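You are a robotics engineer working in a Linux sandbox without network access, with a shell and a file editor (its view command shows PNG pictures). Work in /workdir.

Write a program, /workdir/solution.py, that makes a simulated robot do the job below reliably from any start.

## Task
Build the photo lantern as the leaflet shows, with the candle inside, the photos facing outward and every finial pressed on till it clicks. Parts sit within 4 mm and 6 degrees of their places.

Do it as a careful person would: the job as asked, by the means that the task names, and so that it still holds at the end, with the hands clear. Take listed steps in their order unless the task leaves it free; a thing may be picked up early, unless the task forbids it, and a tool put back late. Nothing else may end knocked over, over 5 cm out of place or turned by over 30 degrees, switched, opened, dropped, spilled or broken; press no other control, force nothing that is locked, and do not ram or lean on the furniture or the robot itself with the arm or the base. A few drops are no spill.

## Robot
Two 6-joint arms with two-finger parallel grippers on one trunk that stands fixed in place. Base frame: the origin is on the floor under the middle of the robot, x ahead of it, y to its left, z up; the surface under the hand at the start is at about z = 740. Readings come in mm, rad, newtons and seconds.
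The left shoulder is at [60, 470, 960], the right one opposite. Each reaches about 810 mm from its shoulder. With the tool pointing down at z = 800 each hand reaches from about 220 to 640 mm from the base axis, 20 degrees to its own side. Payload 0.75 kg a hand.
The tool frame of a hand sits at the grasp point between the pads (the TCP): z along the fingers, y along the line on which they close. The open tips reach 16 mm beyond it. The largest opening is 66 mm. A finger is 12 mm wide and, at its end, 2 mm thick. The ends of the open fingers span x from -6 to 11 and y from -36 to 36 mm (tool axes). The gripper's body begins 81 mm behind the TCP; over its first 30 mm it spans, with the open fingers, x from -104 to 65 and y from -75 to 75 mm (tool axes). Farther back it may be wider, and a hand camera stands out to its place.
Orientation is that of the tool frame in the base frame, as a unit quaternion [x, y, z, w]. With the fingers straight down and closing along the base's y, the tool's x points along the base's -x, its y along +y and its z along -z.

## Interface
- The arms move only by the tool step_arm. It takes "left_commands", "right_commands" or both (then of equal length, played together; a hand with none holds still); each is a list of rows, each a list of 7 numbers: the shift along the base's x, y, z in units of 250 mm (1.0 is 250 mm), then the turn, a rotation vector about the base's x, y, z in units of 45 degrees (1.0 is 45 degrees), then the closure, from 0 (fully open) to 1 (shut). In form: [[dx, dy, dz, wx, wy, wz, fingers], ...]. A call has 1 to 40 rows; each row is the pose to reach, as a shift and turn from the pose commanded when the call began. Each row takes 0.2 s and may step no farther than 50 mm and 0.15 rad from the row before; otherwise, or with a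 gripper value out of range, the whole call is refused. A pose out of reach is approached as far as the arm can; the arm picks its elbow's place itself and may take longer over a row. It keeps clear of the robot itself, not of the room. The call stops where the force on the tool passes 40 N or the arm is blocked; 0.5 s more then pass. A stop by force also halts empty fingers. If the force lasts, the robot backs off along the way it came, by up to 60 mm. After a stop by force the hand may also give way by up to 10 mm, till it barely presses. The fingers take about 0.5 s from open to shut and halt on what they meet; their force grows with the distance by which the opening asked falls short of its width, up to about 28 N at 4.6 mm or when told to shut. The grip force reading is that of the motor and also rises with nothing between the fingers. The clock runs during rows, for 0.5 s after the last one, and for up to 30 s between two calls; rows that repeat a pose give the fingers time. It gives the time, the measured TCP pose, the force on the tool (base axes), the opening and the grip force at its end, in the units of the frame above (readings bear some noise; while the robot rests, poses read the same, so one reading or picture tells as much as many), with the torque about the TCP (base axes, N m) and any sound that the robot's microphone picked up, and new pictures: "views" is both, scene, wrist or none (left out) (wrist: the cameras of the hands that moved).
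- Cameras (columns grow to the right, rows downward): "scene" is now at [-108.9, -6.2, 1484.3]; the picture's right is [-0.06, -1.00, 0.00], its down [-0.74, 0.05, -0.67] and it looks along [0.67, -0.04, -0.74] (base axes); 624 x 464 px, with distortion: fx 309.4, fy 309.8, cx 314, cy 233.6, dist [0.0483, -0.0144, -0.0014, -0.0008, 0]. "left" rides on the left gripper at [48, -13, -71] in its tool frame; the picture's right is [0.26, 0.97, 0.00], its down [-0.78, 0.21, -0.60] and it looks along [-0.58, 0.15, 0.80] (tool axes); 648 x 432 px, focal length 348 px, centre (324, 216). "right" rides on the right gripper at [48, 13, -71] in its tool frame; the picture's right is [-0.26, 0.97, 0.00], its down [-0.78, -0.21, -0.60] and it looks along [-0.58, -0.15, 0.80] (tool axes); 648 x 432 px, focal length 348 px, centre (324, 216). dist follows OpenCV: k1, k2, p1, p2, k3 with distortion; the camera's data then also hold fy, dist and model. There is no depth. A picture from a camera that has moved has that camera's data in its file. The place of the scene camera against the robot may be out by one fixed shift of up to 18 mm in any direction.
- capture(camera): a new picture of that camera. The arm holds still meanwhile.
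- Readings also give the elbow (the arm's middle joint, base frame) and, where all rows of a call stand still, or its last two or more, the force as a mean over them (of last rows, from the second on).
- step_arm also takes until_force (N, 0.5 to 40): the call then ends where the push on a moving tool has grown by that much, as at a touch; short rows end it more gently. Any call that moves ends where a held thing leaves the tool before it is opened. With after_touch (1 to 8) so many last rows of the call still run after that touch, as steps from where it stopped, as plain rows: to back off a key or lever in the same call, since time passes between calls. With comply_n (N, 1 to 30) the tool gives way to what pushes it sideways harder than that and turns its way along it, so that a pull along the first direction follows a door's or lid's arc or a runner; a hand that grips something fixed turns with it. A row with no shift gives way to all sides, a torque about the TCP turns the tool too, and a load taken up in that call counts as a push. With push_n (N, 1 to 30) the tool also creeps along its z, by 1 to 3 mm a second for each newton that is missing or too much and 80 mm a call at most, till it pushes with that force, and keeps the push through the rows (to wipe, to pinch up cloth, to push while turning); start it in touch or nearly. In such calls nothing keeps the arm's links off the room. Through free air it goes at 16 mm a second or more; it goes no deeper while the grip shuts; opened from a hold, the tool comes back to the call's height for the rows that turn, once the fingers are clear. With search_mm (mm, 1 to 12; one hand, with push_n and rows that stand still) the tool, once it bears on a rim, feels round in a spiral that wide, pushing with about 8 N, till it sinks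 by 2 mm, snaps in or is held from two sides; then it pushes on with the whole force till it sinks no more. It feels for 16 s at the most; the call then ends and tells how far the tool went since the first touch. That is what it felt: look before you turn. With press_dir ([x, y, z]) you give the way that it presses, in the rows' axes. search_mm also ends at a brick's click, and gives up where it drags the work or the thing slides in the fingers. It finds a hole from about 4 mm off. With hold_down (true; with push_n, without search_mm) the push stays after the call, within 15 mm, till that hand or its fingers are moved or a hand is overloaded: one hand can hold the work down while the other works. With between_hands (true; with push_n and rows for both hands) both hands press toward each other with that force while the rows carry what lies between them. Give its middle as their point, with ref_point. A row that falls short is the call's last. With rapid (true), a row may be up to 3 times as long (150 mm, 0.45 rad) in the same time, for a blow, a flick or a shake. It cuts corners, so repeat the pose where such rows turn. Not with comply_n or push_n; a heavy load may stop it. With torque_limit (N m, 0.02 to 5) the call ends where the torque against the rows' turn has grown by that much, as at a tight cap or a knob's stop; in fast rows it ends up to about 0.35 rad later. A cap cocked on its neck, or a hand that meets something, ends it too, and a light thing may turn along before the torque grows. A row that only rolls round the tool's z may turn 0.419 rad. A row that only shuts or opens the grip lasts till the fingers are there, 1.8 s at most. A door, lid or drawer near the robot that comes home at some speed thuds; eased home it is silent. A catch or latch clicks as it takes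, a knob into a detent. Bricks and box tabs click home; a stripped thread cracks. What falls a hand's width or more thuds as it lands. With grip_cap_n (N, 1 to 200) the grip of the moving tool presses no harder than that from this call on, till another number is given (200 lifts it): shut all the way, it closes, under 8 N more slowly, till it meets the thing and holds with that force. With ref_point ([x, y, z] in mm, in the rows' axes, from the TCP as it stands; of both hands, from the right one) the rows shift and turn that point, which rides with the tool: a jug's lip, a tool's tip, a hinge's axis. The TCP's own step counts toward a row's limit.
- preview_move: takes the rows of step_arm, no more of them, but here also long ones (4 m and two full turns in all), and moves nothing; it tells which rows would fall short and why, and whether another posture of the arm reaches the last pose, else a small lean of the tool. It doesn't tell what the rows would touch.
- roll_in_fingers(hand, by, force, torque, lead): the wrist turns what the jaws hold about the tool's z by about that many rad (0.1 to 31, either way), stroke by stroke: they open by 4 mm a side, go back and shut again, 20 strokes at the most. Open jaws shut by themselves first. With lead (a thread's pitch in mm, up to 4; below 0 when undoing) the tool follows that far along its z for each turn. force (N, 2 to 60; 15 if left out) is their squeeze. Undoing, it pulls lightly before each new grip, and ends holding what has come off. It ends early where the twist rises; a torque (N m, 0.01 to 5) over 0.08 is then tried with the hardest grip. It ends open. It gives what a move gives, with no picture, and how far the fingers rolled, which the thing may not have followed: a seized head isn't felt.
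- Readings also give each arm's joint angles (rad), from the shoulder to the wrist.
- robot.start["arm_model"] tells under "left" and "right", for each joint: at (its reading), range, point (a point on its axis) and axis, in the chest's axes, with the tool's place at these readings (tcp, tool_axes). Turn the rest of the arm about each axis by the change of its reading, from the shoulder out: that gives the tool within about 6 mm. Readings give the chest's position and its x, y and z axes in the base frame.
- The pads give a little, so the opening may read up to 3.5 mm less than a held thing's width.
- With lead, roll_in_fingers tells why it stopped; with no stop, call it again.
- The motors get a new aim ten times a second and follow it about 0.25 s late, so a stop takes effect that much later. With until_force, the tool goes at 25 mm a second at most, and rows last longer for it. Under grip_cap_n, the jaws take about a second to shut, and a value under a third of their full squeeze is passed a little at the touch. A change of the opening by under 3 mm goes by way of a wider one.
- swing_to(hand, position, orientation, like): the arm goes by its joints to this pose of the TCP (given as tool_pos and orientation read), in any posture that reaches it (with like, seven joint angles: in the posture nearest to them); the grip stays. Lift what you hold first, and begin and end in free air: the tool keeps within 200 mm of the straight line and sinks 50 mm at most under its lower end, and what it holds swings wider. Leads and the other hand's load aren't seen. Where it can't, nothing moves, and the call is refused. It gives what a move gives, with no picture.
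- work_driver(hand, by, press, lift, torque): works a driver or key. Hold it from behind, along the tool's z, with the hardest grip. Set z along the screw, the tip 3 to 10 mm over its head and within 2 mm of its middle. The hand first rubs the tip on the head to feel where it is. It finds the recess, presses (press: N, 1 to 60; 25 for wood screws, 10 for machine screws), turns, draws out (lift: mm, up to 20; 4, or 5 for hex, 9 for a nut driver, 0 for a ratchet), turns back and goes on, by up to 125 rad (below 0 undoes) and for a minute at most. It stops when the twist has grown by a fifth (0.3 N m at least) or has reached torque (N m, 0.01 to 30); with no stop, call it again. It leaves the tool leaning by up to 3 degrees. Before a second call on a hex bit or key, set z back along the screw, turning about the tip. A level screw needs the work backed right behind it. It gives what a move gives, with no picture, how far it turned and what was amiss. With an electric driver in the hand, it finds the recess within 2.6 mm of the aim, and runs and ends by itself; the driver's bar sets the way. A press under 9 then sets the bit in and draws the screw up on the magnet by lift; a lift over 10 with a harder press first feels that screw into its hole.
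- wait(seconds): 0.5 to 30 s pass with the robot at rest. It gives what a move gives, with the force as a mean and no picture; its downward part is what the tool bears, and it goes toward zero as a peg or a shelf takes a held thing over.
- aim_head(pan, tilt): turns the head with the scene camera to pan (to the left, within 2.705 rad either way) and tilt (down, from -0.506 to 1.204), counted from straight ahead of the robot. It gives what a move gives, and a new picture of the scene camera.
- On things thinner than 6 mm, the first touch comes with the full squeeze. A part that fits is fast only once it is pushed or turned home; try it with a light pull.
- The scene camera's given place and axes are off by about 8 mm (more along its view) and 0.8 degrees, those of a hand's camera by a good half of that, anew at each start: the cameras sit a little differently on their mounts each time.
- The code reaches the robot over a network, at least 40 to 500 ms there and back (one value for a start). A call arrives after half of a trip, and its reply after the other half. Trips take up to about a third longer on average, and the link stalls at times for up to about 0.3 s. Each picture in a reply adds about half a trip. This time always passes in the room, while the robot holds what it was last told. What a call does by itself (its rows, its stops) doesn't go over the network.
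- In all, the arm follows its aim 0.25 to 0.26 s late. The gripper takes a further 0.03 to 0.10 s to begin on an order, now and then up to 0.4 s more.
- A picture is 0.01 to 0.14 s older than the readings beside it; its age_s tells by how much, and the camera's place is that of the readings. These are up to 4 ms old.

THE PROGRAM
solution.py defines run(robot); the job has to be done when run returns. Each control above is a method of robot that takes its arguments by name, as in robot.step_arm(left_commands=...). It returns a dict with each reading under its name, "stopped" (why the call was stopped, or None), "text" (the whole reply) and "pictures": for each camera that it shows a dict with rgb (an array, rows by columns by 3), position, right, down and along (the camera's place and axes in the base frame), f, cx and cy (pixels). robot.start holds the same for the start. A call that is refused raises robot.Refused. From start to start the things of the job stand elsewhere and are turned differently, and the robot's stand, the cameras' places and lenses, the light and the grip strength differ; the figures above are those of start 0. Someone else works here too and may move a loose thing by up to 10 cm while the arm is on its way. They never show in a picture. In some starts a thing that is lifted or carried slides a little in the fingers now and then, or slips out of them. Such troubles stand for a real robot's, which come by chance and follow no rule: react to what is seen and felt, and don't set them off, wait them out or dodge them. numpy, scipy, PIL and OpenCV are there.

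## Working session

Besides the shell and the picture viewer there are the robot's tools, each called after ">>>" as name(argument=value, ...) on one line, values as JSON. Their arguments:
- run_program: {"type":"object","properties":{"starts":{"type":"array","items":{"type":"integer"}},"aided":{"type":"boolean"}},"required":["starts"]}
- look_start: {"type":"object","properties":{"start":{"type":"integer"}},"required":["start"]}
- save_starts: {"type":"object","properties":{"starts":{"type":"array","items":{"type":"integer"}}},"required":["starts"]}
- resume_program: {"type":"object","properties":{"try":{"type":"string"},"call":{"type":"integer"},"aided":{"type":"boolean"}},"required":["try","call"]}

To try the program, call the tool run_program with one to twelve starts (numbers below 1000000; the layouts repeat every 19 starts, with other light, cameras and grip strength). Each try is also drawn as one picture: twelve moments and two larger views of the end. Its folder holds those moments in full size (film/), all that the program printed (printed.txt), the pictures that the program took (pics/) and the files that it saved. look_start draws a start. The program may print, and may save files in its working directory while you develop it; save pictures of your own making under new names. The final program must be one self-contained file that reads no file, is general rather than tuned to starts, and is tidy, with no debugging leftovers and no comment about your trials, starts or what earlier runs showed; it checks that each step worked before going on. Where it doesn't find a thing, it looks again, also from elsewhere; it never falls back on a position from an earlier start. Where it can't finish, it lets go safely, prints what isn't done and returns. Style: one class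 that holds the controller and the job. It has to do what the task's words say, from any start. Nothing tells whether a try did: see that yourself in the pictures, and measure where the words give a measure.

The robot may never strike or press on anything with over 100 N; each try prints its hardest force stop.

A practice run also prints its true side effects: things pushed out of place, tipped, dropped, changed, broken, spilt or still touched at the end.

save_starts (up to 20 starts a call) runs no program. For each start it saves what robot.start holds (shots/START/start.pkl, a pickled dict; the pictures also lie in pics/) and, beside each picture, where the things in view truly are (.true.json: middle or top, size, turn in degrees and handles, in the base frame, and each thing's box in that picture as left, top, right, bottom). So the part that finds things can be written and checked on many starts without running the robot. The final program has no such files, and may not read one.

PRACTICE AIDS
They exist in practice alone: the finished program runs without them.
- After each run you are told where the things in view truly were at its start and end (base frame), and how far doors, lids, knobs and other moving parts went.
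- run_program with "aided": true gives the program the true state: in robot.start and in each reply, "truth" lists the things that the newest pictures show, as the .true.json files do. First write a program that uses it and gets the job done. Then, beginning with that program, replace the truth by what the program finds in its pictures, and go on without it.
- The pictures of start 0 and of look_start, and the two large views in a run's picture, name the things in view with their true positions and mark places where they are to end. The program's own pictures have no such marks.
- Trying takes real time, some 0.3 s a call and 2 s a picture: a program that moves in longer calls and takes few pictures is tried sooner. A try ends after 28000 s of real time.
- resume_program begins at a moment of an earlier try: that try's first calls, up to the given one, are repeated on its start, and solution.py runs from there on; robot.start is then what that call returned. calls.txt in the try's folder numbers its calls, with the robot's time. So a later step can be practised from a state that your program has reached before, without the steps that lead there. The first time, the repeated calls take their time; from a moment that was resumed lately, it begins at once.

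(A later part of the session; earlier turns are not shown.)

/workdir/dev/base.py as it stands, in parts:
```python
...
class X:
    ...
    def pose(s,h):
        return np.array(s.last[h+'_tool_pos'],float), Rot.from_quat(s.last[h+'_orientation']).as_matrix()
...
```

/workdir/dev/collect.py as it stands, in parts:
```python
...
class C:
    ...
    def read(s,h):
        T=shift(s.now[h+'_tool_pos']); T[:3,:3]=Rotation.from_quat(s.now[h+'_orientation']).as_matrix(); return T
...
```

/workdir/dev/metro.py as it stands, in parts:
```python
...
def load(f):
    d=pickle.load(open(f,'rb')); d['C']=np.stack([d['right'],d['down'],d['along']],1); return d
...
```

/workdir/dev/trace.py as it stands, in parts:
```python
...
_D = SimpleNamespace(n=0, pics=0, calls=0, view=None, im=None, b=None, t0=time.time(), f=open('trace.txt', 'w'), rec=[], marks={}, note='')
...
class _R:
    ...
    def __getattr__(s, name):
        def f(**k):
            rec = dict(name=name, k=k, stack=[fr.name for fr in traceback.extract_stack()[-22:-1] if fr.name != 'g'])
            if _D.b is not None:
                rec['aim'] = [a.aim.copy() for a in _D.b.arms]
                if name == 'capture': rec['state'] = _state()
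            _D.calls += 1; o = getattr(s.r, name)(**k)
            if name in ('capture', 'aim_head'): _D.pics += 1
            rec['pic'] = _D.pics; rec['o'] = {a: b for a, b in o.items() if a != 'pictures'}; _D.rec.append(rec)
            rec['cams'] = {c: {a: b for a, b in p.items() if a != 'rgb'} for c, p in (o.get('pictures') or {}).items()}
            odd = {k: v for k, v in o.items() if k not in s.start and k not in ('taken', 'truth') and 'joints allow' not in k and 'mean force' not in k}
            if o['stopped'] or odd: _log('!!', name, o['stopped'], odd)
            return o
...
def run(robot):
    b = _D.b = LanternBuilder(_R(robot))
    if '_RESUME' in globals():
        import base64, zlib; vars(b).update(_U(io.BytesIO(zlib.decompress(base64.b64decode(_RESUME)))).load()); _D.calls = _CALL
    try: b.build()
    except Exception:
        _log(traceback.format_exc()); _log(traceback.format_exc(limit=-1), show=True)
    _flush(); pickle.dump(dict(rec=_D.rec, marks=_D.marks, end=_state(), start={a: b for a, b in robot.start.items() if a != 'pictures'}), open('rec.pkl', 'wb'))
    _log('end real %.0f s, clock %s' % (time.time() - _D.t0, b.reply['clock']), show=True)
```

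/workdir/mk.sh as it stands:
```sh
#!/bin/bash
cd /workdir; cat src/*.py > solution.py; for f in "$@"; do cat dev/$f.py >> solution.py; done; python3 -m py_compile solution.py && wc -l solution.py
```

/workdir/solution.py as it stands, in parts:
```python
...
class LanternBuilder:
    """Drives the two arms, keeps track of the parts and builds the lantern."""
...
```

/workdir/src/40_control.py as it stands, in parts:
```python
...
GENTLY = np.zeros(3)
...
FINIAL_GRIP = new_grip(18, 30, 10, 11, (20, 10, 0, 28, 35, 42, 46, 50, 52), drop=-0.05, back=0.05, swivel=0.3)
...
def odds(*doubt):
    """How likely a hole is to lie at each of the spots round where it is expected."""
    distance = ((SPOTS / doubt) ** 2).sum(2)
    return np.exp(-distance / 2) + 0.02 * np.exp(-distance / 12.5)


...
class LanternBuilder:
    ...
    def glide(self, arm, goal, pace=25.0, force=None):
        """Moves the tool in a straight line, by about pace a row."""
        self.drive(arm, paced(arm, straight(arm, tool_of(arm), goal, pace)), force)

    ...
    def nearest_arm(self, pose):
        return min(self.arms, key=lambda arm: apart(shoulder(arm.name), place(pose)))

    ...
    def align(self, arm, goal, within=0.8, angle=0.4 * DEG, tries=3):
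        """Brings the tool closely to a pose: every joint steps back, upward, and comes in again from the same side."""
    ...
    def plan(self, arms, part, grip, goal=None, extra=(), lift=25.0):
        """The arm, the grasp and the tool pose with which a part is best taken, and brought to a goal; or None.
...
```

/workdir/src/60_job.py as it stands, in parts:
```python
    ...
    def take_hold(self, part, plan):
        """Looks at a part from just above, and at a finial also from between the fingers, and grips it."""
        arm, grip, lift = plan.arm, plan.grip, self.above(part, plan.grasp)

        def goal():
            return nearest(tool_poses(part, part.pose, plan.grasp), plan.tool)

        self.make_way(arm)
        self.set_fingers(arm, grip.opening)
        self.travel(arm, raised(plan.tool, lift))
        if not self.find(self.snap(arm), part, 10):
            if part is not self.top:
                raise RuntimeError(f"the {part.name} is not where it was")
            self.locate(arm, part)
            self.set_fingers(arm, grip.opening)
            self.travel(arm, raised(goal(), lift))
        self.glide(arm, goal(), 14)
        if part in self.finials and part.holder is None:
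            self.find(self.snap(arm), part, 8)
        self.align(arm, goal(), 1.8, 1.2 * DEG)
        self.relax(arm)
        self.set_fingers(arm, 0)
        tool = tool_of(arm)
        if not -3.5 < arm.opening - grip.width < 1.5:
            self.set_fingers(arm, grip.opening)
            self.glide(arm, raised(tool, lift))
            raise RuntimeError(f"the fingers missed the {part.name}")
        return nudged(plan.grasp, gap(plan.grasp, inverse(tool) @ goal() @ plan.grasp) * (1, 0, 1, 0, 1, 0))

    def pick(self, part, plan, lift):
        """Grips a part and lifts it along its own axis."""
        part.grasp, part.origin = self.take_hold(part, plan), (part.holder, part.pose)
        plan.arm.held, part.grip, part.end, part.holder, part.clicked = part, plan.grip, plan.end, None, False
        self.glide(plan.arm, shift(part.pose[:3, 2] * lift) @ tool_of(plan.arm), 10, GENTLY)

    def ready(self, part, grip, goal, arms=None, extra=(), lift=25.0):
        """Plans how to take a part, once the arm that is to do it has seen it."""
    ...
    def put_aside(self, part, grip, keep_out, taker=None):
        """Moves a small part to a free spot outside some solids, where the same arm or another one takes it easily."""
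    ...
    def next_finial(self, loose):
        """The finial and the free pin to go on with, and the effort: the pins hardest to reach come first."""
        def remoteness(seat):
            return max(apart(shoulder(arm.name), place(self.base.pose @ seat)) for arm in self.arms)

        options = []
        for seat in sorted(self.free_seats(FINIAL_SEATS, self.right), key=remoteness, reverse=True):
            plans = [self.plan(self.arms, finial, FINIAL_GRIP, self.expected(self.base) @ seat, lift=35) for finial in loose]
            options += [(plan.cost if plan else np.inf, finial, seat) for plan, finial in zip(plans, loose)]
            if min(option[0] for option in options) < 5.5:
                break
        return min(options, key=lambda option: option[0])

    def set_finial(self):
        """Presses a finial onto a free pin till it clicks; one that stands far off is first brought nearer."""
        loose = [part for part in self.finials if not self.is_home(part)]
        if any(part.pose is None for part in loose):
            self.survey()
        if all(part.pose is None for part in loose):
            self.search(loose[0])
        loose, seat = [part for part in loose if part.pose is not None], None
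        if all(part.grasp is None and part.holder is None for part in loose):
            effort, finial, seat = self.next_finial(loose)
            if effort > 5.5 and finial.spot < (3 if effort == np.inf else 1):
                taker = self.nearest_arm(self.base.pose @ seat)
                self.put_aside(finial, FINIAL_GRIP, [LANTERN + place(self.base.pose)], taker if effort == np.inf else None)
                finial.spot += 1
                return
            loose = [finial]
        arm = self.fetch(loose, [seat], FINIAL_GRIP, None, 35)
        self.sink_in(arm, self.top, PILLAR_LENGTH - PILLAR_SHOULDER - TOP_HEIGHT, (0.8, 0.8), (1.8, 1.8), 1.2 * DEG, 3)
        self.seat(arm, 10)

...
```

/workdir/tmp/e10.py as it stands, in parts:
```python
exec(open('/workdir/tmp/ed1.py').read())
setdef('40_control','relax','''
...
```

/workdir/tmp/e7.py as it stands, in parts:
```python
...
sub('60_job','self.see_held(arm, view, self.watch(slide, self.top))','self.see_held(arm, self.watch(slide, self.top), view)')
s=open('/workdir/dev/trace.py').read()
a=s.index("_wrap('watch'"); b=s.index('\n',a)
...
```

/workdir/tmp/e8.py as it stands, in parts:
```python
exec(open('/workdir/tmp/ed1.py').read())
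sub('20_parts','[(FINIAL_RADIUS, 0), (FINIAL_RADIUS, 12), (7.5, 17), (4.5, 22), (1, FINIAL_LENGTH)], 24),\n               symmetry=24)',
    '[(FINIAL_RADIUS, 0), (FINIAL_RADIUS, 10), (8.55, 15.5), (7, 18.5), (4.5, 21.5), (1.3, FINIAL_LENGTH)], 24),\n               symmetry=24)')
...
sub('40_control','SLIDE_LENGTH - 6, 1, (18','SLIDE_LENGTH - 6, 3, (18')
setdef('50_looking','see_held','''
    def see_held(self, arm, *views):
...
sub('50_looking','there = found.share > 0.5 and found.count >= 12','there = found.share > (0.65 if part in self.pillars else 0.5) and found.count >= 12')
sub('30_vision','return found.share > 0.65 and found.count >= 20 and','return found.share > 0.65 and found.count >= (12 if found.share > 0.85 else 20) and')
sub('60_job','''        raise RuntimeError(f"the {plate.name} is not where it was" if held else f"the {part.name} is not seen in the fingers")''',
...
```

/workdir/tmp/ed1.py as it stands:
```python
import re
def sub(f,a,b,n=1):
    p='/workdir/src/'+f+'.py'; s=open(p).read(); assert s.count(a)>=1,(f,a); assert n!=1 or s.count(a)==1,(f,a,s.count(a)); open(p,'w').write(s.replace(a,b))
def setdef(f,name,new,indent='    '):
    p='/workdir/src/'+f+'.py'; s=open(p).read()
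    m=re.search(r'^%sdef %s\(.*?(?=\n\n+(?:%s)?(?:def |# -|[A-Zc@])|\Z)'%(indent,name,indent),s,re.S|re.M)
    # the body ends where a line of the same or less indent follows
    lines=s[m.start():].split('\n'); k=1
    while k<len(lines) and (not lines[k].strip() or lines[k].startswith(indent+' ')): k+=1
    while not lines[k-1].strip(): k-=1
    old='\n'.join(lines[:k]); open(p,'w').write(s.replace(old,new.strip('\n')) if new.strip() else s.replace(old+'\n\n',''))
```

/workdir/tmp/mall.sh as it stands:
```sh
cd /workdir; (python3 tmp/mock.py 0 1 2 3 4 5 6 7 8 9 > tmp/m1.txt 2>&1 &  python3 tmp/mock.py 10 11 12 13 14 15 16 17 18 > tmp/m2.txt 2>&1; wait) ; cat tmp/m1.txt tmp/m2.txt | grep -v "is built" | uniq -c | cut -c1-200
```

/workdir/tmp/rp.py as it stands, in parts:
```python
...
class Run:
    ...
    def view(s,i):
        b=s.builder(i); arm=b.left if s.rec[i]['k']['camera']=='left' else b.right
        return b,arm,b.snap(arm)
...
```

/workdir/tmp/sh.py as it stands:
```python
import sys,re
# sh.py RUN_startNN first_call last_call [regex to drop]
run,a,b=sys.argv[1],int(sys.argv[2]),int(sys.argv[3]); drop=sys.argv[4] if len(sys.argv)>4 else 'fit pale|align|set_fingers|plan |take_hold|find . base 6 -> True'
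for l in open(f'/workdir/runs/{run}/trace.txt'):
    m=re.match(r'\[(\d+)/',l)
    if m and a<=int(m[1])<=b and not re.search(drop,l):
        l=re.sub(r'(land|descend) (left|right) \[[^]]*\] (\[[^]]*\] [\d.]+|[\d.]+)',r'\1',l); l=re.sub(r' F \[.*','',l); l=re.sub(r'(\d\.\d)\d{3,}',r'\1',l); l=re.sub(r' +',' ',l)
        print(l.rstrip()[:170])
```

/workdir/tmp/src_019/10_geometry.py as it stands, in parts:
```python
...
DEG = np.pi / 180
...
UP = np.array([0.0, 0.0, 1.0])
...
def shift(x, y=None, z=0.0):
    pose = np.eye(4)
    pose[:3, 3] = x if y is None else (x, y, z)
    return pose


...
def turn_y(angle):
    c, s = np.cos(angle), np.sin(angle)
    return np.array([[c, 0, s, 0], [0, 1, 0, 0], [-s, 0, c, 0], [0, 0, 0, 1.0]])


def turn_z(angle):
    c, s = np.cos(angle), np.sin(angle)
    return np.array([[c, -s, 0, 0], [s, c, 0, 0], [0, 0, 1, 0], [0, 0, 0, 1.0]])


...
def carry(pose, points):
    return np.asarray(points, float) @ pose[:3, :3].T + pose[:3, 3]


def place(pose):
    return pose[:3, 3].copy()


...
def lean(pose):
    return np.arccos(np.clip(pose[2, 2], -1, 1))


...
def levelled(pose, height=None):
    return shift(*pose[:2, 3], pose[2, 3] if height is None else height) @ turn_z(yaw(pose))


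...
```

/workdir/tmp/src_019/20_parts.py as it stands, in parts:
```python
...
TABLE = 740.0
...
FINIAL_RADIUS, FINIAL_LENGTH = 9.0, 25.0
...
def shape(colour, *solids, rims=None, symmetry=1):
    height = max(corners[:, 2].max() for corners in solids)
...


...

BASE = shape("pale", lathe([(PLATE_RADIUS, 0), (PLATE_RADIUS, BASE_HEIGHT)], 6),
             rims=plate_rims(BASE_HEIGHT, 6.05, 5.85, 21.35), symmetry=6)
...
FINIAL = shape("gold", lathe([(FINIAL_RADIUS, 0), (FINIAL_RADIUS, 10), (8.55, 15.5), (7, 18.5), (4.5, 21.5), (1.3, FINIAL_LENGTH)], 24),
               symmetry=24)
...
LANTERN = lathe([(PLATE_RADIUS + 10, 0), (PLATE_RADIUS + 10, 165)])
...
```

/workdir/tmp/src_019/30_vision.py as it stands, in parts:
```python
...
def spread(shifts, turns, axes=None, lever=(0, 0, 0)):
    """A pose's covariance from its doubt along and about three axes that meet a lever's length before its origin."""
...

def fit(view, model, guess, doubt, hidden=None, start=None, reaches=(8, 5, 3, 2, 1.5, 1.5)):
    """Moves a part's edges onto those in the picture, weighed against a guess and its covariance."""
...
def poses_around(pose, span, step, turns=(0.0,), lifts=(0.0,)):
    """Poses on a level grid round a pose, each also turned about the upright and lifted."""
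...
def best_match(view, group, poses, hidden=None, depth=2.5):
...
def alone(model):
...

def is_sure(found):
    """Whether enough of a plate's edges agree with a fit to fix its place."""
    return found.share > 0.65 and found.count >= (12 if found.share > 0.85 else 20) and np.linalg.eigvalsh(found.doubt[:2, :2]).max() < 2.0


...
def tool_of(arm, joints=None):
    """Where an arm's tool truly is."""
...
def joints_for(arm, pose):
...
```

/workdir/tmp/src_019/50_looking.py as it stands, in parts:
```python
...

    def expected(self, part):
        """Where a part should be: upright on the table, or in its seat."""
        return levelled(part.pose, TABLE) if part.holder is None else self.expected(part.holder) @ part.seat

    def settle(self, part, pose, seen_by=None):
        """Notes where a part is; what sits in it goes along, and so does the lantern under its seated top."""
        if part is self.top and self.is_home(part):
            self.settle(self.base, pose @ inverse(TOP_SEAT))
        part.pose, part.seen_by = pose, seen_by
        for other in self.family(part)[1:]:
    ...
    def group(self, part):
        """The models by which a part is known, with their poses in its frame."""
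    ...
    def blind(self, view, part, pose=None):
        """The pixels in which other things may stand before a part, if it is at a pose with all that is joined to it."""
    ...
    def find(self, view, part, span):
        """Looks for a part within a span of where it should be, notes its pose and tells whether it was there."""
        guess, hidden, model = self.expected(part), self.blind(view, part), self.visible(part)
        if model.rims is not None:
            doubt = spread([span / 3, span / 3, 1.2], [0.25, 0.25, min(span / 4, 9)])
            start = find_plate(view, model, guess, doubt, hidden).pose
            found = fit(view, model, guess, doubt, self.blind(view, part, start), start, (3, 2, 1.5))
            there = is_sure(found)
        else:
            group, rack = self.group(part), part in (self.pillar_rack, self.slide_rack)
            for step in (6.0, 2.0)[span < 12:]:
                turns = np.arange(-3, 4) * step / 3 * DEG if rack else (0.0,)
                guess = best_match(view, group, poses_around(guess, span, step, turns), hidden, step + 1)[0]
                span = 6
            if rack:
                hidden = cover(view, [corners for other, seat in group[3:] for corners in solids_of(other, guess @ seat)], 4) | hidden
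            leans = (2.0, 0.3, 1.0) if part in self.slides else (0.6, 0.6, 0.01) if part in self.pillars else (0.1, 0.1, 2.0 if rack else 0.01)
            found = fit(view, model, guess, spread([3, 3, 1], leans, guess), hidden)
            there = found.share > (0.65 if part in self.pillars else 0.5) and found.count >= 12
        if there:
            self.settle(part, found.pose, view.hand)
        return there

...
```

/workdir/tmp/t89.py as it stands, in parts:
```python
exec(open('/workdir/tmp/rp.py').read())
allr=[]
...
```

```bash
cd /workdir && cat > tmp/e11.py <<'E'
exec(open('/workdir/tmp/ed1.py').read())
sub('60_job','self.align(arm, goal(), 1.8, 1.2 * DEG)','self.align(arm, goal(), 1.8, 1.2 * DEG, 4)')
sub('20_parts','''BASE = shape("pale"''','''def is_fallen(pose):
    return lean(pose) > 60 * DEG


def on_its_side(middle, heading):
    """The pose of a finial that lies on the table with its tip toward heading."""
    return shift(*middle[:2], TABLE + FINIAL_RADIUS) @ turn_z(heading) @ turn_y(np.pi / 2) @ shift(0, 0, -FINIAL_LENGTH / 2)


BASE = shape("pale"''')
sub('30_vision','''def is_sure(found):''','''def find_fallen(view, middle, span, hidden):
    """Fits a finial that lies on its side within a span of a spot."""
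    starts = [best_match(view, alone(FINIAL), poses_around(on_its_side(middle, heading), span + 6, 3), hidden, 3)
              for heading in np.arange(0, 360, 20) * DEG]
    starts.sort(key=lambda entry: -entry[1])
    return max((fit(view, FINIAL, start, spread([3, 3, 1], [1, 1, 10]), hidden) for start, _ in starts[:6]), key=lambda found: found.share)


def is_sure(found):''')
setdef('50_looking','expected','''
    def expected(self, part):
        """Where a part should be: in its seat or on the table, and there upright unless it has fallen."""
        if part.holder:
            return self.expected(part.holder) @ part.seat
        if is_fallen(part.pose):
            return on_its_side(carry(part.pose, FINIAL_LENGTH / 2 * UP), np.arctan2(part.pose[1, 2], part.pose[0, 2]))
        return levelled(part.pose, TABLE)
''')
sub('50_looking','''            group, rack = self.group(part), part in (self.pillar_rack, self.slide_rack)
            for step in (6.0, 2.0)[span < 12:]:
                turns = np.arange(-3, 4) * step / 3 * DEG if rack else (0.0,)
                guess = best_match(view, group, poses_around(guess, span, step, turns), hidden, step + 1)[0]
                span = 6
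''','''            group, rack = self.group(part), part in (self.pillar_rack, self.slide_rack)
            guess = levelled(guess, TABLE) if is_fallen(guess) else guess
            for step, reach in [(6.0, span), (2.0, 6)] if span >= 12 else [(2.0, span)]:
                turns = np.arange(-3, 4) * step / 3 * DEG if rack else (0.0,)
                guess = best_match(view, group, poses_around(guess, reach, step, turns), hidden, step + 1)[0]
''')
sub('50_looking','''            there = found.share > (0.65 if part in self.pillars else 0.5) and found.count >= 12
''','''            if part in self.finials and part.holder is None and (found.share < 0.65 or is_fallen(part.pose)):
                fallen = find_fallen(view, carry(part.pose, FINIAL_LENGTH / 2 * UP), span, hidden)
                found = fallen if fallen.share > max(0.7, found.share + 0.1) else found
            there = found.share > (0.65 if part in self.pillars else 0.5) and found.count >= 12
''')
setdef('60_job','pick','''
    def pick(self, part, plan, lift):
        """Grips a part and lifts it, along its own axis if it stands."""
        part.grasp, part.origin = self.take_hold(part, plan), (part.holder, part.pose)
        plan.arm.held, part.grip, part.end, part.holder, part.clicked = part, plan.grip, plan.end, None, False
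        self.glide(plan.arm, shift(lift * (UP if is_fallen(part.pose) else part.pose[:3, 2])) @ tool_of(plan.arm), 10, GENTLY)
''')
sub('60_job','''        """The finial and the free pin to go on with, and the effort: the pins hardest to reach come first."""''',
'''        """The effort, the finial and the free pin to go on with: the farthest pins come first, before others hem them in."""''')
sub('60_job','if min(option[0] for option in options) < 5.5:','if any(plans):')
sub('60_job','''            if effort > 5.5 and finial.spot < (3 if effort == np.inf else 1):
                taker = self.nearest_arm(self.base.pose @ seat)
                self.put_aside(finial, FINIAL_GRIP, [LANTERN + place(self.base.pose)], taker if effort == np.inf else None)
''','''            plan = self.plan(self.arms, finial, FINIAL_GRIP)
            awkward = plan is None or plan.cost > 3
            if finial.spot < 3 if effort == np.inf else effort > 5.5 and awkward and not finial.spot:
                taker = None if awkward else self.nearest_arm(self.base.pose @ seat)
                self.put_aside(finial, FINIAL_GRIP, [LANTERN + place(self.base.pose)], taker)
''')
sub('60_job','''one that stands far off is first brought nearer."""''','''one that is awkward to take is first set down nearer."""''')
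E
python3 tmp/e11.py; ./mk.sh trace; cat > tmp/q.py <<'E'
exec(open('/workdir/tmp/rp.py').read())
R=Run('019_start83')
for i in (916,918):
    b,arm,v=R.view(i); p=b.finials[2]
    t0=time.time(); print(b.find(v,p,36),is_fallen(p.pose),carry(p.pose,12.5*UP),p.pose[:3,2],time.time()-t0)
    f=find_fallen(v,carry(p.pose,12.5*UP),10,b.blind(v,p)); print(f.share,f.count)
    print([e for e in R.rec[i]['o'].get('truth',[]) if 'finial' in e['name'] and e['centre'][2]<800])
    pl=b.plan(b.arms,p,FINIAL_GRIP); print(pl and (pl.cost,(np.pi-lean(pl.tool))/DEG,joints_for(pl.arm,pl.tool)))
    ok=[]
    for h in range(0,360,20):
        p.pose=on_its_side(carry(p.pose,12.5*UP),h*DEG); pl=b.plan(b.arms,p,FINIAL_GRIP); ok.append(pl and round(pl.cost,1))
    print(ok)
E
python3 tmp/q.py; bash tmp/mall.sh 2>&1 | tail -22
```

```text
2090 solution.py
True True [ 375.62 -490.95  748.79] [ 0.98  0.21 -0.  ] 0.13350391387939453
1.0 51
[]
(np.float64(2.8259143172690666), np.float64(37.99999999999998), array([-0.  ,  0.74,  1.68, -0.11,  1.41, -0.14]))
[np.float64(2.7), np.float64(2.9), np.float64(3.1), np.float64(4.1), np.float64(4.4), np.float64(3.4), np.float64(3.7), np.float64(4.2), np.float64(4.8), None, np.float64(4.6), np.float64(4.0), np.float64(3.6), np.float64(3.3), np.float64(3.0), np.float64(2.8), np.float64(3.4), np.float64(3.6)]
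True True [ 375.45 -491.04  748.95] [0.98 0.21 0.  ] 0.12679457664489746
0.9411764705882353 48
[]
(np.float64(2.8288464170347307), np.float64(37.99999999999998), array([ 0.  ,  0.74,  1.68, -0.11,  1.41, -0.14]))
[np.float64(2.7), np.float64(2.9), np.float64(3.1), np.float64(4.1), np.float64(4.4), np.float64(3.4), np.float64(3.7), np.float64(4.2), np.float64(4.8), None, np.float64(4.6), np.float64(4.0), np.float64(3.6), np.float64(3.3), np.float64(3.0), np.float64(2.8), np.float64(2.9), np.float64(3.6)]
      1 7 ok calls 525 sim 1306 s cpu 17 [356.   4. 740.] [552, 559]
      1 8 ok calls 514 sim 1268 s cpu 17 [363.3  13.1 740. ] [548, 570]
      1 9 ok calls 521 sim 1296 s cpu 17 [371.2  13.1 740. ] [553, 575]
      1 10 ok calls 504 sim 1251 s cpu 18 [363.4   4.9 740. ] [555, 564]
      1 SEARCH finial 5
      1 SEARCH finial 6
      1 11 ok calls 531 sim 1317 s cpu 18 [363.3  13.1 740. ] [548, 570]
      1 12 ok calls 510 sim 1259 s cpu 19 [355.3  13.2 740. ] [544, 566]
      1 LIMIT [-0.4  1.   0.4 -0.1  1.6  0.5] ['set_pillar', 'sink_in', 'bring', 'travel', '_drive', 'drive', 'command', 'f', 'step_arm']
      1 SEARCH finial 6
      1 13 ok calls 507 sim 1245 s cpu 17 [364.  44. 740.] [523, 597]
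      1 SEARCH finial 4
      1 SEARCH finial 5
      1 SEARCH finial 6
      1 14 ok calls 512 sim 1206 s cpu 16 [339.1 117.1 740. ] [450, 650]
      1 15 ok calls 508 sim 1249 s cpu 17 [364.  12. 740.] [550, 570]
      1 SEARCH finial 6
      1 16 ok calls 531 sim 1299 s cpu 18 [363.1  77.1 740. ] [496, 625]
      1 SEARCH finial 6
      1 17 ok calls 528 sim 1302 s cpu 17 [339.2  29.2 740. ] [522, 572]
      1 SEARCH finial 6
      1 18 ok calls 491 sim 1187 s cpu 16 [339.4  60.8 740. ] [495, 600]
```

```bash
cd /workdir && cat > tmp/e12.py <<'E'
exec(open('/workdir/tmp/ed1.py').read())
sub('60_job','awkward = plan is None or plan.cost > 3','awkward = plan is None or plan.cost > 3 or is_fallen(finial.pose)')
p='/workdir/dev/trace.py'; s=open(p).read()
s=s.replace('''    b = _D.b = LanternBuilder(_R(robot))
    if '_RESUME' in globals():
        import base64, zlib; vars''','''    if '_RESUME' not in globals(): b = _D.b = LanternBuilder(_R(robot))
    else:
        b = _D.b = LanternBuilder.__new__(LanternBuilder); b.robot = _R(robot)
        import base64, zlib; vars''')
s=s.replace("odd = {k: v for k, v in o.items() if k not in s.start and","odd = {k: v for k, v in o.items() if k not in s.start and not k.startswith(('left_', 'right_', 'chest', 'head', 'clock')) and")
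open(p,'w').write(s)
E
python3 tmp/e12.py; cat > dev/resume.py <<'E'
# resume.py RUN_startNN call : solution.py = src + trace + saved state
import sys,pickle,base64,zlib,subprocess
d=pickle.load(open(f'/workdir/runs/{sys.argv[1]}/rec.pkl','rb')); c=int(sys.argv[2])
if c not in d['marks']: print('marks',sorted(d['marks'])); sys.exit(1)
subprocess.run(['./mk.sh','trace'],cwd='/workdir')
open('/workdir/solution.py','a').write('\n_RESUME = %r\n_CALL = %d\n'%(base64.b64encode(zlib.compress(d['marks'][c])).decode(),c))
E
python3 dev/resume.py 019_start83 914; sed -n 912,916p runs/019_start83/calls.txt | cut -c1-120; head -3 runs/019_start83/calls.txt | cut -c1-120; bash tmp/mall.sh 2>&1 | grep -v SEARCH | head -14; python3 dev/resume.py 019_start83 914
```

```text
2091 solution.py
912 2222.2 s step_arm
913 2228.7 s step_arm
914 2229.0 s capture
915 2232.7 s step_arm
916 2236.9 s step_arm
1 4.3 s step_arm
2 8.5 s step_arm
3 9.9 s aim_head
      1 0 ok calls 505 sim 1280 s cpu 17 [363.4  12.9 740. ] [549, 570]
      1 1 ok calls 519 sim 1281 s cpu 18 [355.5  20.8 740. ] [538, 573]
      1 2 ok calls 526 sim 1309 s cpu 18 [339.6  28.6 740. ] [523, 572]
      1 3 ok calls 505 sim 1236 s cpu 18 [363.8  12.3 740. ] [549, 570]
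      1 4 ok calls 484 sim 1196 s cpu 18 [339.4  21.  740. ] [529, 565]
      1 5 ok calls 497 sim 1204 s cpu 17 [410.7  85.6 740. ] [520, 657]
      1 6 ok calls 511 sim 1258 s cpu 17 [363.3  13.1 740. ] [548, 570]
      1 7 ok calls 525 sim 1306 s cpu 18 [356.   4. 740.] [552, 559]
      1 8 ok calls 514 sim 1268 s cpu 18 [363.3  13.1 740. ] [548, 570]
      1 9 ok calls 521 sim 1296 s cpu 18 [371.2  13.1 740. ] [553, 575]
      1 10 ok calls 504 sim 1251 s cpu 18 [363.4   4.9 740. ] [555, 564]
      1 11 ok calls 531 sim 1317 s cpu 16 [363.3  13.1 740. ] [548, 570]
      1 12 ok calls 510 sim 1259 s cpu 18 [355.3  13.2 740. ] [544, 566]
      1 LIMIT [-0.4  1.   0.4 -0.1  1.6  0.5] ['set_pillar', 'sink_in', 'bring', 'travel', '_drive', 'drive', 'command', 'f', 'step_arm']
2091 solution.py
```

>>> resume_program(try="019_start83", call=914, aided=true)

```text
start 83: the program ran to its end; ended at 2364 s after 53 calls; force stops 0; side effects: none; picture: runs/020_start83/film.png
truly, at the start (base frame, mm): lantern base middle [522.0, -64.0, 752.0], turned 176.0 degrees; lantern pillar middle [546.0, 343.0, 813.0], turned -88.0 degrees; lantern pillar middle [547.0, 299.0, 813.0], turned -88.0 degrees; lantern pillar middle [548.0, 255.0, 813.0], turned -88.0 degrees; lantern pillar middle [549.0, 211.0, 813.0], turned -88.0 degrees; lantern pillar middle [551.0, 167.0, 813.0], turned -88.0 degrees; lantern pillar middle [552.0, 123.0, 813.0], turned -88.0 degrees; battery candle middle [302.0, -115.0, 774.0], turned 160.0 degrees; lantern top middle [365.0, 277.0, 753.0], turned 166.0 degrees; blue photo slide middle [438.0, -345.0, 809.0], turned -90.0 degrees; orange photo slide middle [442.0, -255.0, 809.0], turned -90.0 degrees; green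 photo slide middle [513.0, -435.0, 809.0], turned -90.0 degrees; blue photo slide middle [517.0, -255.0, 809.0], turned -90.0 degrees; orange photo slide middle [438.0, -435.0, 809.0], turned -90.0 degrees; green photo slide middle [517.0, -345.0, 809.0], turned -90.0 degrees; gold finial middle [380.0, -552.0, 752.0], turned 133.0 degrees
truly, at the end (base frame, mm): lantern base middle [369.0, 14.0, 752.0], turned 172.0 degrees; lantern pillar middle [450.0, 2.0, 813.0], turned -108.0 degrees; lantern pillar middle [318.0, -52.0, 812.0], turned -115.0 degrees; lantern pillar middle [419.0, 79.0, 813.0], turned -92.0 degrees; lantern pillar middle [288.0, 25.0, 813.0], turned -105.0 degrees; lantern pillar middle [337.0, 89.0, 813.0], turned -101.0 degrees; lantern top middle [369.0, 14.0, 877.0], turned 113.0 degrees; blue photo slide middle [303.0, -13.0, 821.0], turned -68.0 degrees; orange photo slide middle [360.0, -57.0, 821.0], turned -8.0 degrees; green photo slide middle [312.0, 57.0, 821.0], turned -128.0 degrees; blue photo slide middle [434.0, 41.0, 821.0], turned 113.0 degrees; orange photo slide middle [379.0, 84.0, 821.0], turned 172.0 degrees; green photo slide middle [426.0, -30.0, 821.0], turned 53.0 degrees; gold finial middle [288.0, 25.0, 883.0], turned 5.0 degrees; gold finial middle [336.0, 89.0, 883.0], turned 2.0 degrees; gold finial middle [318.0, -52.0, 883.0], turned -122.0 degrees
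Trouble: the next part can't be brought to its place
The lantern is built.
[967/10] end real 2064 s, clock 2363.5
```

```bash
cd /workdir && python3 tmp/sh.py 020_start83 914 970 'fit pale|set_fingers|take_hold|find . base 6 -> True|land|descend' | cut -c1-140
```

```text
[914/0] STEP set_finial clock None real 1934
[914/0] set_finial
[914/0] plan . finial 3 . [418.6 84.1 870.5] -> ('right', np.float64(10.12), 'tilt 46', array([-0.3, 0.8, 1.7, 0.4, 1.4, -2.9]), array([ 0.8
[914/0] plan . finial 3 . -> ('right', np.float64(1.66), 'tilt 20', array([ 0. , 0.5, 2. , -0.2, 1. , 2.8]), False)
[914/0] plan . finial 3 . [418.6 84.1 870.5] . 35 -> ('right', np.float64(10.12), 'tilt 46', array([-0.3, 0.8, 1.7, 0.4, 1.4, -2.9]), array(
[914/0] locate right finial 3
[916/0] travel right [ 342. -479.6 835.9] -> [-0.6 0.1 -0.8 -0.1 0.2 -0.1]
[917/1] fit gold share 0.40 n 18 [ 0.4 0. 0.1 -0. 0. -0. ] at [ 371.8 -491. 740.1]
[917/1] fit gold share 1.00 n 51 [-1.4 0.9 -0.1 -0. 0.1 -7.9] at [ 363.2 -493.4 748.9]
[917/1] fit gold share 0.46 n 24 [ 0.5 -1. 0.2 -0. 0. -7.4] at [ 379.7 -489.7 749.2]
[917/1] fit gold share 1.00 n 51 [-0.7 -3.4 -0.1 -0.1 0.1 12. ] at [ 363.2 -493.4 748.9]
[917/1] fit gold share 0.33 n 17 [ 0.8 -1.2 -0.2 0. -0.1 -5.6] at [ 380.7 -486.2 748.8]
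[917/1] fit gold share 0.33 n 17 [-0.5 -0.3 0.3 -0. 0.1 5.6] at [ 382.4 -490.3 749.3]
[917/1] fit gold share 1.00 n 51 [ -0.6 4.6 -0.1 -0. 0. -27.7] at [ 363.2 -493.4 748.9]
[917/1] find . finial 3 36 -> True
[917/1] plan . finial 3 . [418.6 84.1 870.5] . 35 -> None
[917/1] TROUBLE RuntimeError("the next part can't be brought to its place") ['set_finial', 'fetch']
[917/1] STEP recover clock 2236.1 real 1947
[917/1] recover
[919/1] travel right [ 300. -470. 1080.] -> [ 0.8 -1.1 1.4 0.2 -0.4 0.2]
[920/2] survey -> [('base', 'pale', [369.0, 19.0]), ('top', 'pale', [369.0, 19.0]), ('candle', 'white', [369.0, 19.0]), ('leaflet', 'white',
[920/2] STEP set_finial clock 2242.3 real 1953
[920/2] set_finial
[920/2] plan . finial 3 . [418.6 84.1 870.5] -> None
[920/2] plan . finial 3 . -> ('right', np.float64(3.33), 'tilt 38', array([ 0. , 0.7, 1.7, -0.1, 1.4, -0.1]), False)
[920/2] put_aside finial 3 . . .
[920/2] plan . finial 3 . . . 25.0 -> ('right', np.float64(3.33), 'tilt 38', array([ 0. , 0.7, 1.7, -0.1, 1.4, -0.1]), False)
[920/2] locate right finial 3
[922/2] travel right [ 350.1 -483.2 832.2] -> [-1.3 0.3 -1.9 -0. 0.2 -0. ]
[923/3] fit gold share 0.46 n 22 [ 0.2 0.5 0.5 -0. 0. -0. ] at [ 371.4 -490.9 740.5]
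[923/3] fit gold share 1.00 n 54 [-0.7 1.7 0.1 0.1 -0.1 -7.8] at [ 363. -493.3 749.1]
[923/3] fit gold share 1.00 n 54 [-0. -2.5 0.1 0.1 -0.1 12.1] at [ 363. -493.3 749.1]
[923/3] fit gold share 0.36 n 20 [-0.4 0.7 -0.1 -0.2 -0. 7.4] at [ 381.5 -490. 748.9]
[923/3] fit gold share 0.59 n 33 [-0.8 -0.7 0.2 -0. 0. -7.4] at [ 377.4 -490.2 749.2]
[923/3] fit gold share 0.39 n 21 [-0.3 -0.3 0. 0.1 0.2 2.2] at [ 363.5 -486.8 749. ]
[923/3] fit gold share 0.33 n 18 [ 1.4 -0.5 0.1 0. -0.1 -8.9] at [ 380.4 -486.2 749.1]
[923/3] find . finial 3 36 -> True
[923/3] plan . finial 3 . . . 25.0 -> ('right', np.float64(2.83), 'tilt 38', array([ 0. , 0.7, 1.7, -0.1, 1.4, -0.1]), False)
[923/3] plan . finial 3 . [ 470. -560. 740.] . -> ('right', np.float64(4.34), 'tilt 38', array([ 0. , 0.7, 1.7, -0.1, 1.4, -0.1]), array([-0
[923/3] pick finial 3 . 30
[925/3] travel right [ 382.9 -489. 797.7] -> [ 0.4 0.9 0.2 -0.1 -0.1 0.3]
[926/4] fit gold share 0.54 n 28 [ 1.2 -0.2 -0.7 -0. 0. 0. ] at [ 370.2 -491.5 739.3]
[926/4] fit gold share 0.99 n 66 [-0.7 1.8 -0. -0.1 0.3 -8. ] at [ 362.8 -493.2 749. ]
[926/4] fit gold share 0.99 n 66 [ 0.1 -2.5 -0. -0.1 0.3 12. ] at [ 362.8 -493.2 749. ]
[926/4] fit gold share 0.32 n 21 [ 0.2 0.3 -0.1 0. 0. 0.8] at [ 384.2 -494.7 748.9]
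[926/4] fit gold share 0.35 n 23 [-0.2 -0.6 0.2 0. 0.1 0. ] at [ 381.5 -491.3 749.2]
[926/4] fit gold share 0.35 n 23 [-0.3 -0.4 -0.3 -0.1 0.1 0.9] at [ 381.5 -483.1 748.7]
[926/4] fit gold share 0.53 n 30 [-0.1 0.6 0.1 -0.1 0. 0.3] at [ 371.3 -499.4 749.1]
[926/4] find . finial 3 10 -> True
[927/4] glide right [ 382.7 -488.9 757.6] 14 -> [ 1.6 0.1 -0.5 -0. -0.2 0.3]
[928/5] fit gold share 0.33 n 25 [ 0.5 -0.4 -0.5 -0. -0. -0. ] at [ 369.3 -491.6 739.5]
[928/5] fit gold share 0.94 n 89 [-0.2 1.9 -0.5 0.1 -0.2 -8. ] at [ 363. -493. 748.5]
[928/5] fit gold share 0.94 n 89 [ 0.5 -2.4 -0.5 0.1 -0.1 11.9] at [ 363. -493. 748.5]
[928/5] fit gold share 0.28 n 24 [ 0.3 0.4 -0.2 0.1 0.2 1.4] at [ 384. -494.4 748.8]
[928/5] fit gold share 0.32 n 30 [-0.5 0.1 -0.7 0.1 0.1 4.4] at [ 381. -490.5 748.3]
[928/5] fit gold share 0.44 n 36 [ 0.3 -0.4 -0.7 0. 0.1 -0.5] at [ 375.6 -480.1 748.3]
[928/5] fit gold share 0.46 n 42 [ 0.2 -0.6 -0.7 0. -0.2 -8.3] at [ 377.9 -489.9 748.3]
[928/5] find . finial 3 8 -> True
[928/5] align right [ 382.9 -488.7 757.3] 1.8 0.0 4 -> [ 1.4 0.1 -0.9 0.2 -0.7 0.2]
[931/5] glide right [ 381.3 -489. 788.2] 10 [0. 0. 0.] -> [ 0.1 -0.1 0.7 -0.1 -0. -0.2]
[933/5] travel right [ 472.5 -569.3 773.7] -> [ 0.5 -0.5 0.9 0.2 -0.1 -0.2]
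[934/5] glide right [ 472. -568.8 757.2] 3 [0. 0. 0.] -> [ 0.6 -0.6 -1.6 -0.5 -0.1 -0. ]
[934/5] push_home right [ 470. -560. 740.] 0 -> False 0.1 5
[934/5] let_go right
[937/5] glide right [ 471.4 -568.3 798.8] 14 -> [ 0.2 -0.6 1.3 -0.1 0. 0.2]
[937/5] STEP set_finial clock 2281.1 real 1987
[937/5] set_finial
[937/5] plan . finial 3 . [418.6 84.1 870.5] -> ('right', np.float64(9.49), 'tilt 46', array([-0.1, 1.1, 1. , -0.3, 1.9, 2.8]), array([ 0.8,
[937/5] plan . finial 3 . -> ('right', np.float64(1.0), 'tilt 20', array([-0.2, 0.5, 2.1, -0.1, 0.3, 0.1]), False)
[937/5] plan . finial 3 . [418.6 84.1 870.5] . 35 -> ('right', np.float64(9.49), 'tilt 46', array([-0.1, 1.1, 1. , -0.3, 1.9, 2.8]), array([
[937/5] pick finial 3 . 35
[941/5] travel right [ 476. -557. 800.7] -> [-0.4 -0.2 -1.3 -0.3 0.1 0.1]
[942/6] fit gold share 0.94 n 50 [ 1.5 0.4 0.1 -0. -0. -0. ] at [ 470.3 -558.6 740.1]
[942/6] find . finial 3 10 -> True
[943/6] glide right [ 477.5 -556.6 760.8] 14 -> [ 0.5 0.2 -0.1 -0.2 -0.3 0.2]
[944/7] fit gold share 0.82 n 78 [ 0.9 -0.2 -0.5 -0. 0. -0. ] at [ 469.2 -558.8 739.5]
[944/7] find . finial 3 8 -> True
[944/7] align right [ 476.4 -556.8 760.3] 1.8 0.0 4 -> [-0.8 -0. -0.6 -0.2 -0.4 0.2]
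[947/7] glide right [ 477. -556.6 796.2] 10 [0. 0. 0.] -> [-0.6 -0.5 0.6 -0.1 0.1 0.2]
[950/7] travel right [429.6 58.2 920.7] -> [-0. -0.3 -0. -0.1 0.3 0.1]
[951/8] fit gold share 0.96 n 51 [-0.4 1.2 0.4 0. 0. 0. ] at [426.1 67.1 899.5]
[951/8] see_held right finial 3 1 True change [ 1.2 -0.1 0.4 0. -0. 0. ] reach 11
[951/8] find . top 6 -> True
[952/8] glide right [422.1 73.9 907.8] 14 -> [-0.9 1.2 -1.1 0.1 -0.2 0.1]
[952/8] align right [422.1 73.9 907.8] 3.5 0.0 -> [-0.9 1.2 -1.1 0.1 -0.2 0.1]
[953/9] find . top 6 -> True
[960/9] feel_for right [ 8.8 -0.1 21.5] [419. 83. 878.1] . . 5 4.25 3 -> True
[961/9] !! step_arm None {'heard': 'snap'}
[961/9] glide right [424.3 75.3 889.4] 3 [0. 0. 0.] -> [ 1.1 -0.1 -1.1 -0. -0.3 -0.4]
[961/9] push_home right [419. 83. 869.6] 10 -> True -0.4 6
[961/9] let_go right
[964/9] glide right [422.2 75.1 929.9] 14 -> [ 0.5 0.4 11.4 0.7 -0.7 0.1]
[965/10] find . top 6 -> True
[965/10] fit gold share 0.88 n 69 [ 0.8 1.1 -0.4 0.1 -0. -0. ] at [418.5 83.1 869.9]
[965/10] note_seat finial 3 [418.5 83.1 869.9] . -> [ 0.6 1.1 -0.4 0.1 -0. -0. ]
[965/10] inspect right finial 3 -> True [ 0.8 1.1 -0.4 0.1 -0. -0. ] -0.4
[965/10] STEP park clock 2355.0 real 2060
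[965/10] STEP park clock 2355.0 real 2060
[967/10] travel right [ 300. -470. 1080.] -> [ 1.4 -0.8 -0.4 -0.5 0.1 -0.3]
[967/10] end real 2064 s, clock 2363.5
```

View /workdir/runs/020_start83/film.png

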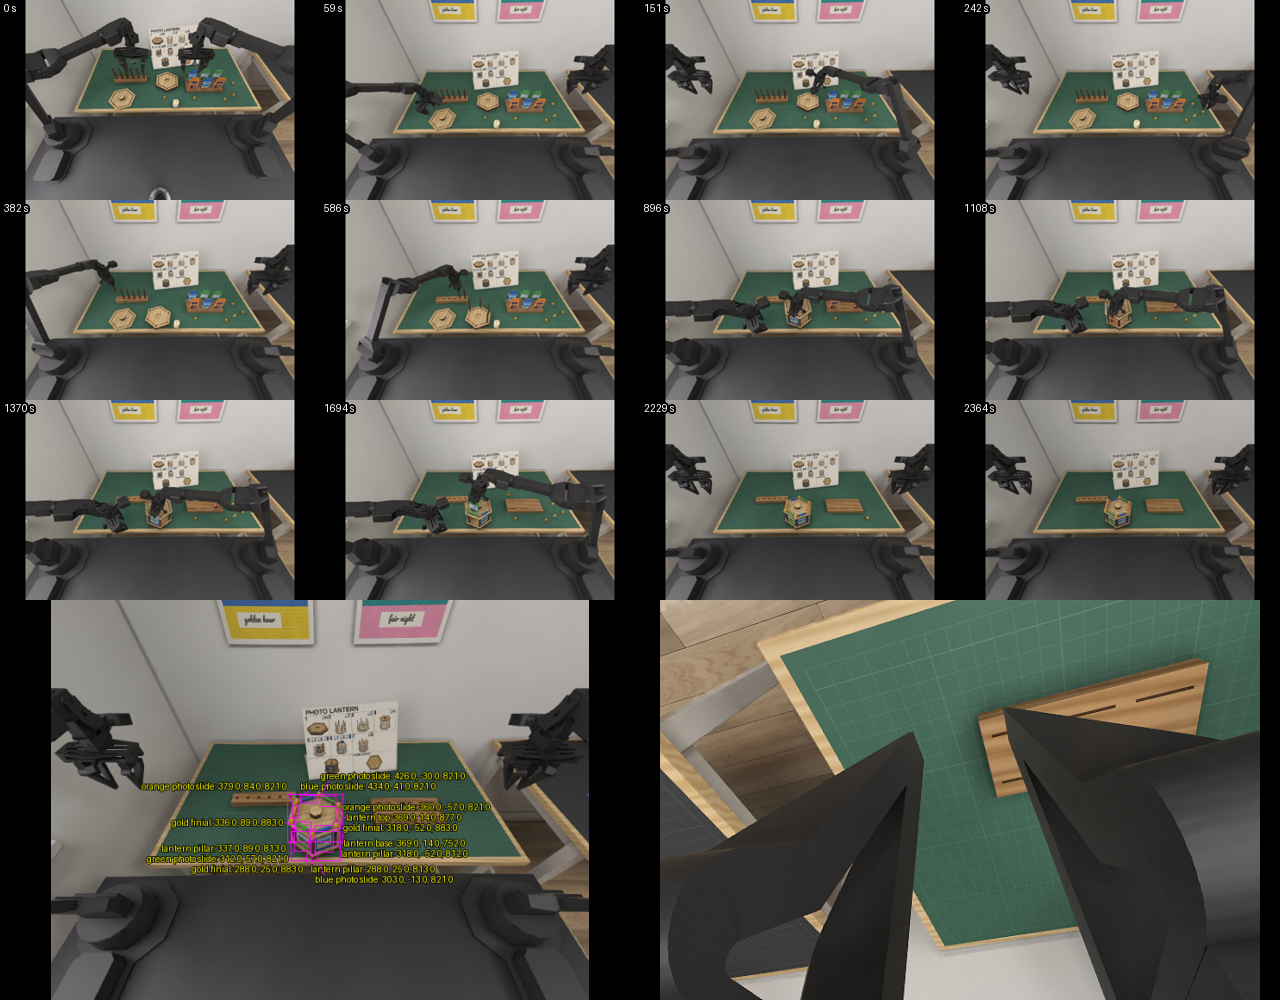

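```bash
cd /workdir && ./mk.sh trace && rm -rf tmp/src_021 && cp -r src tmp/src_021
```

```text
2091 solution.py
```

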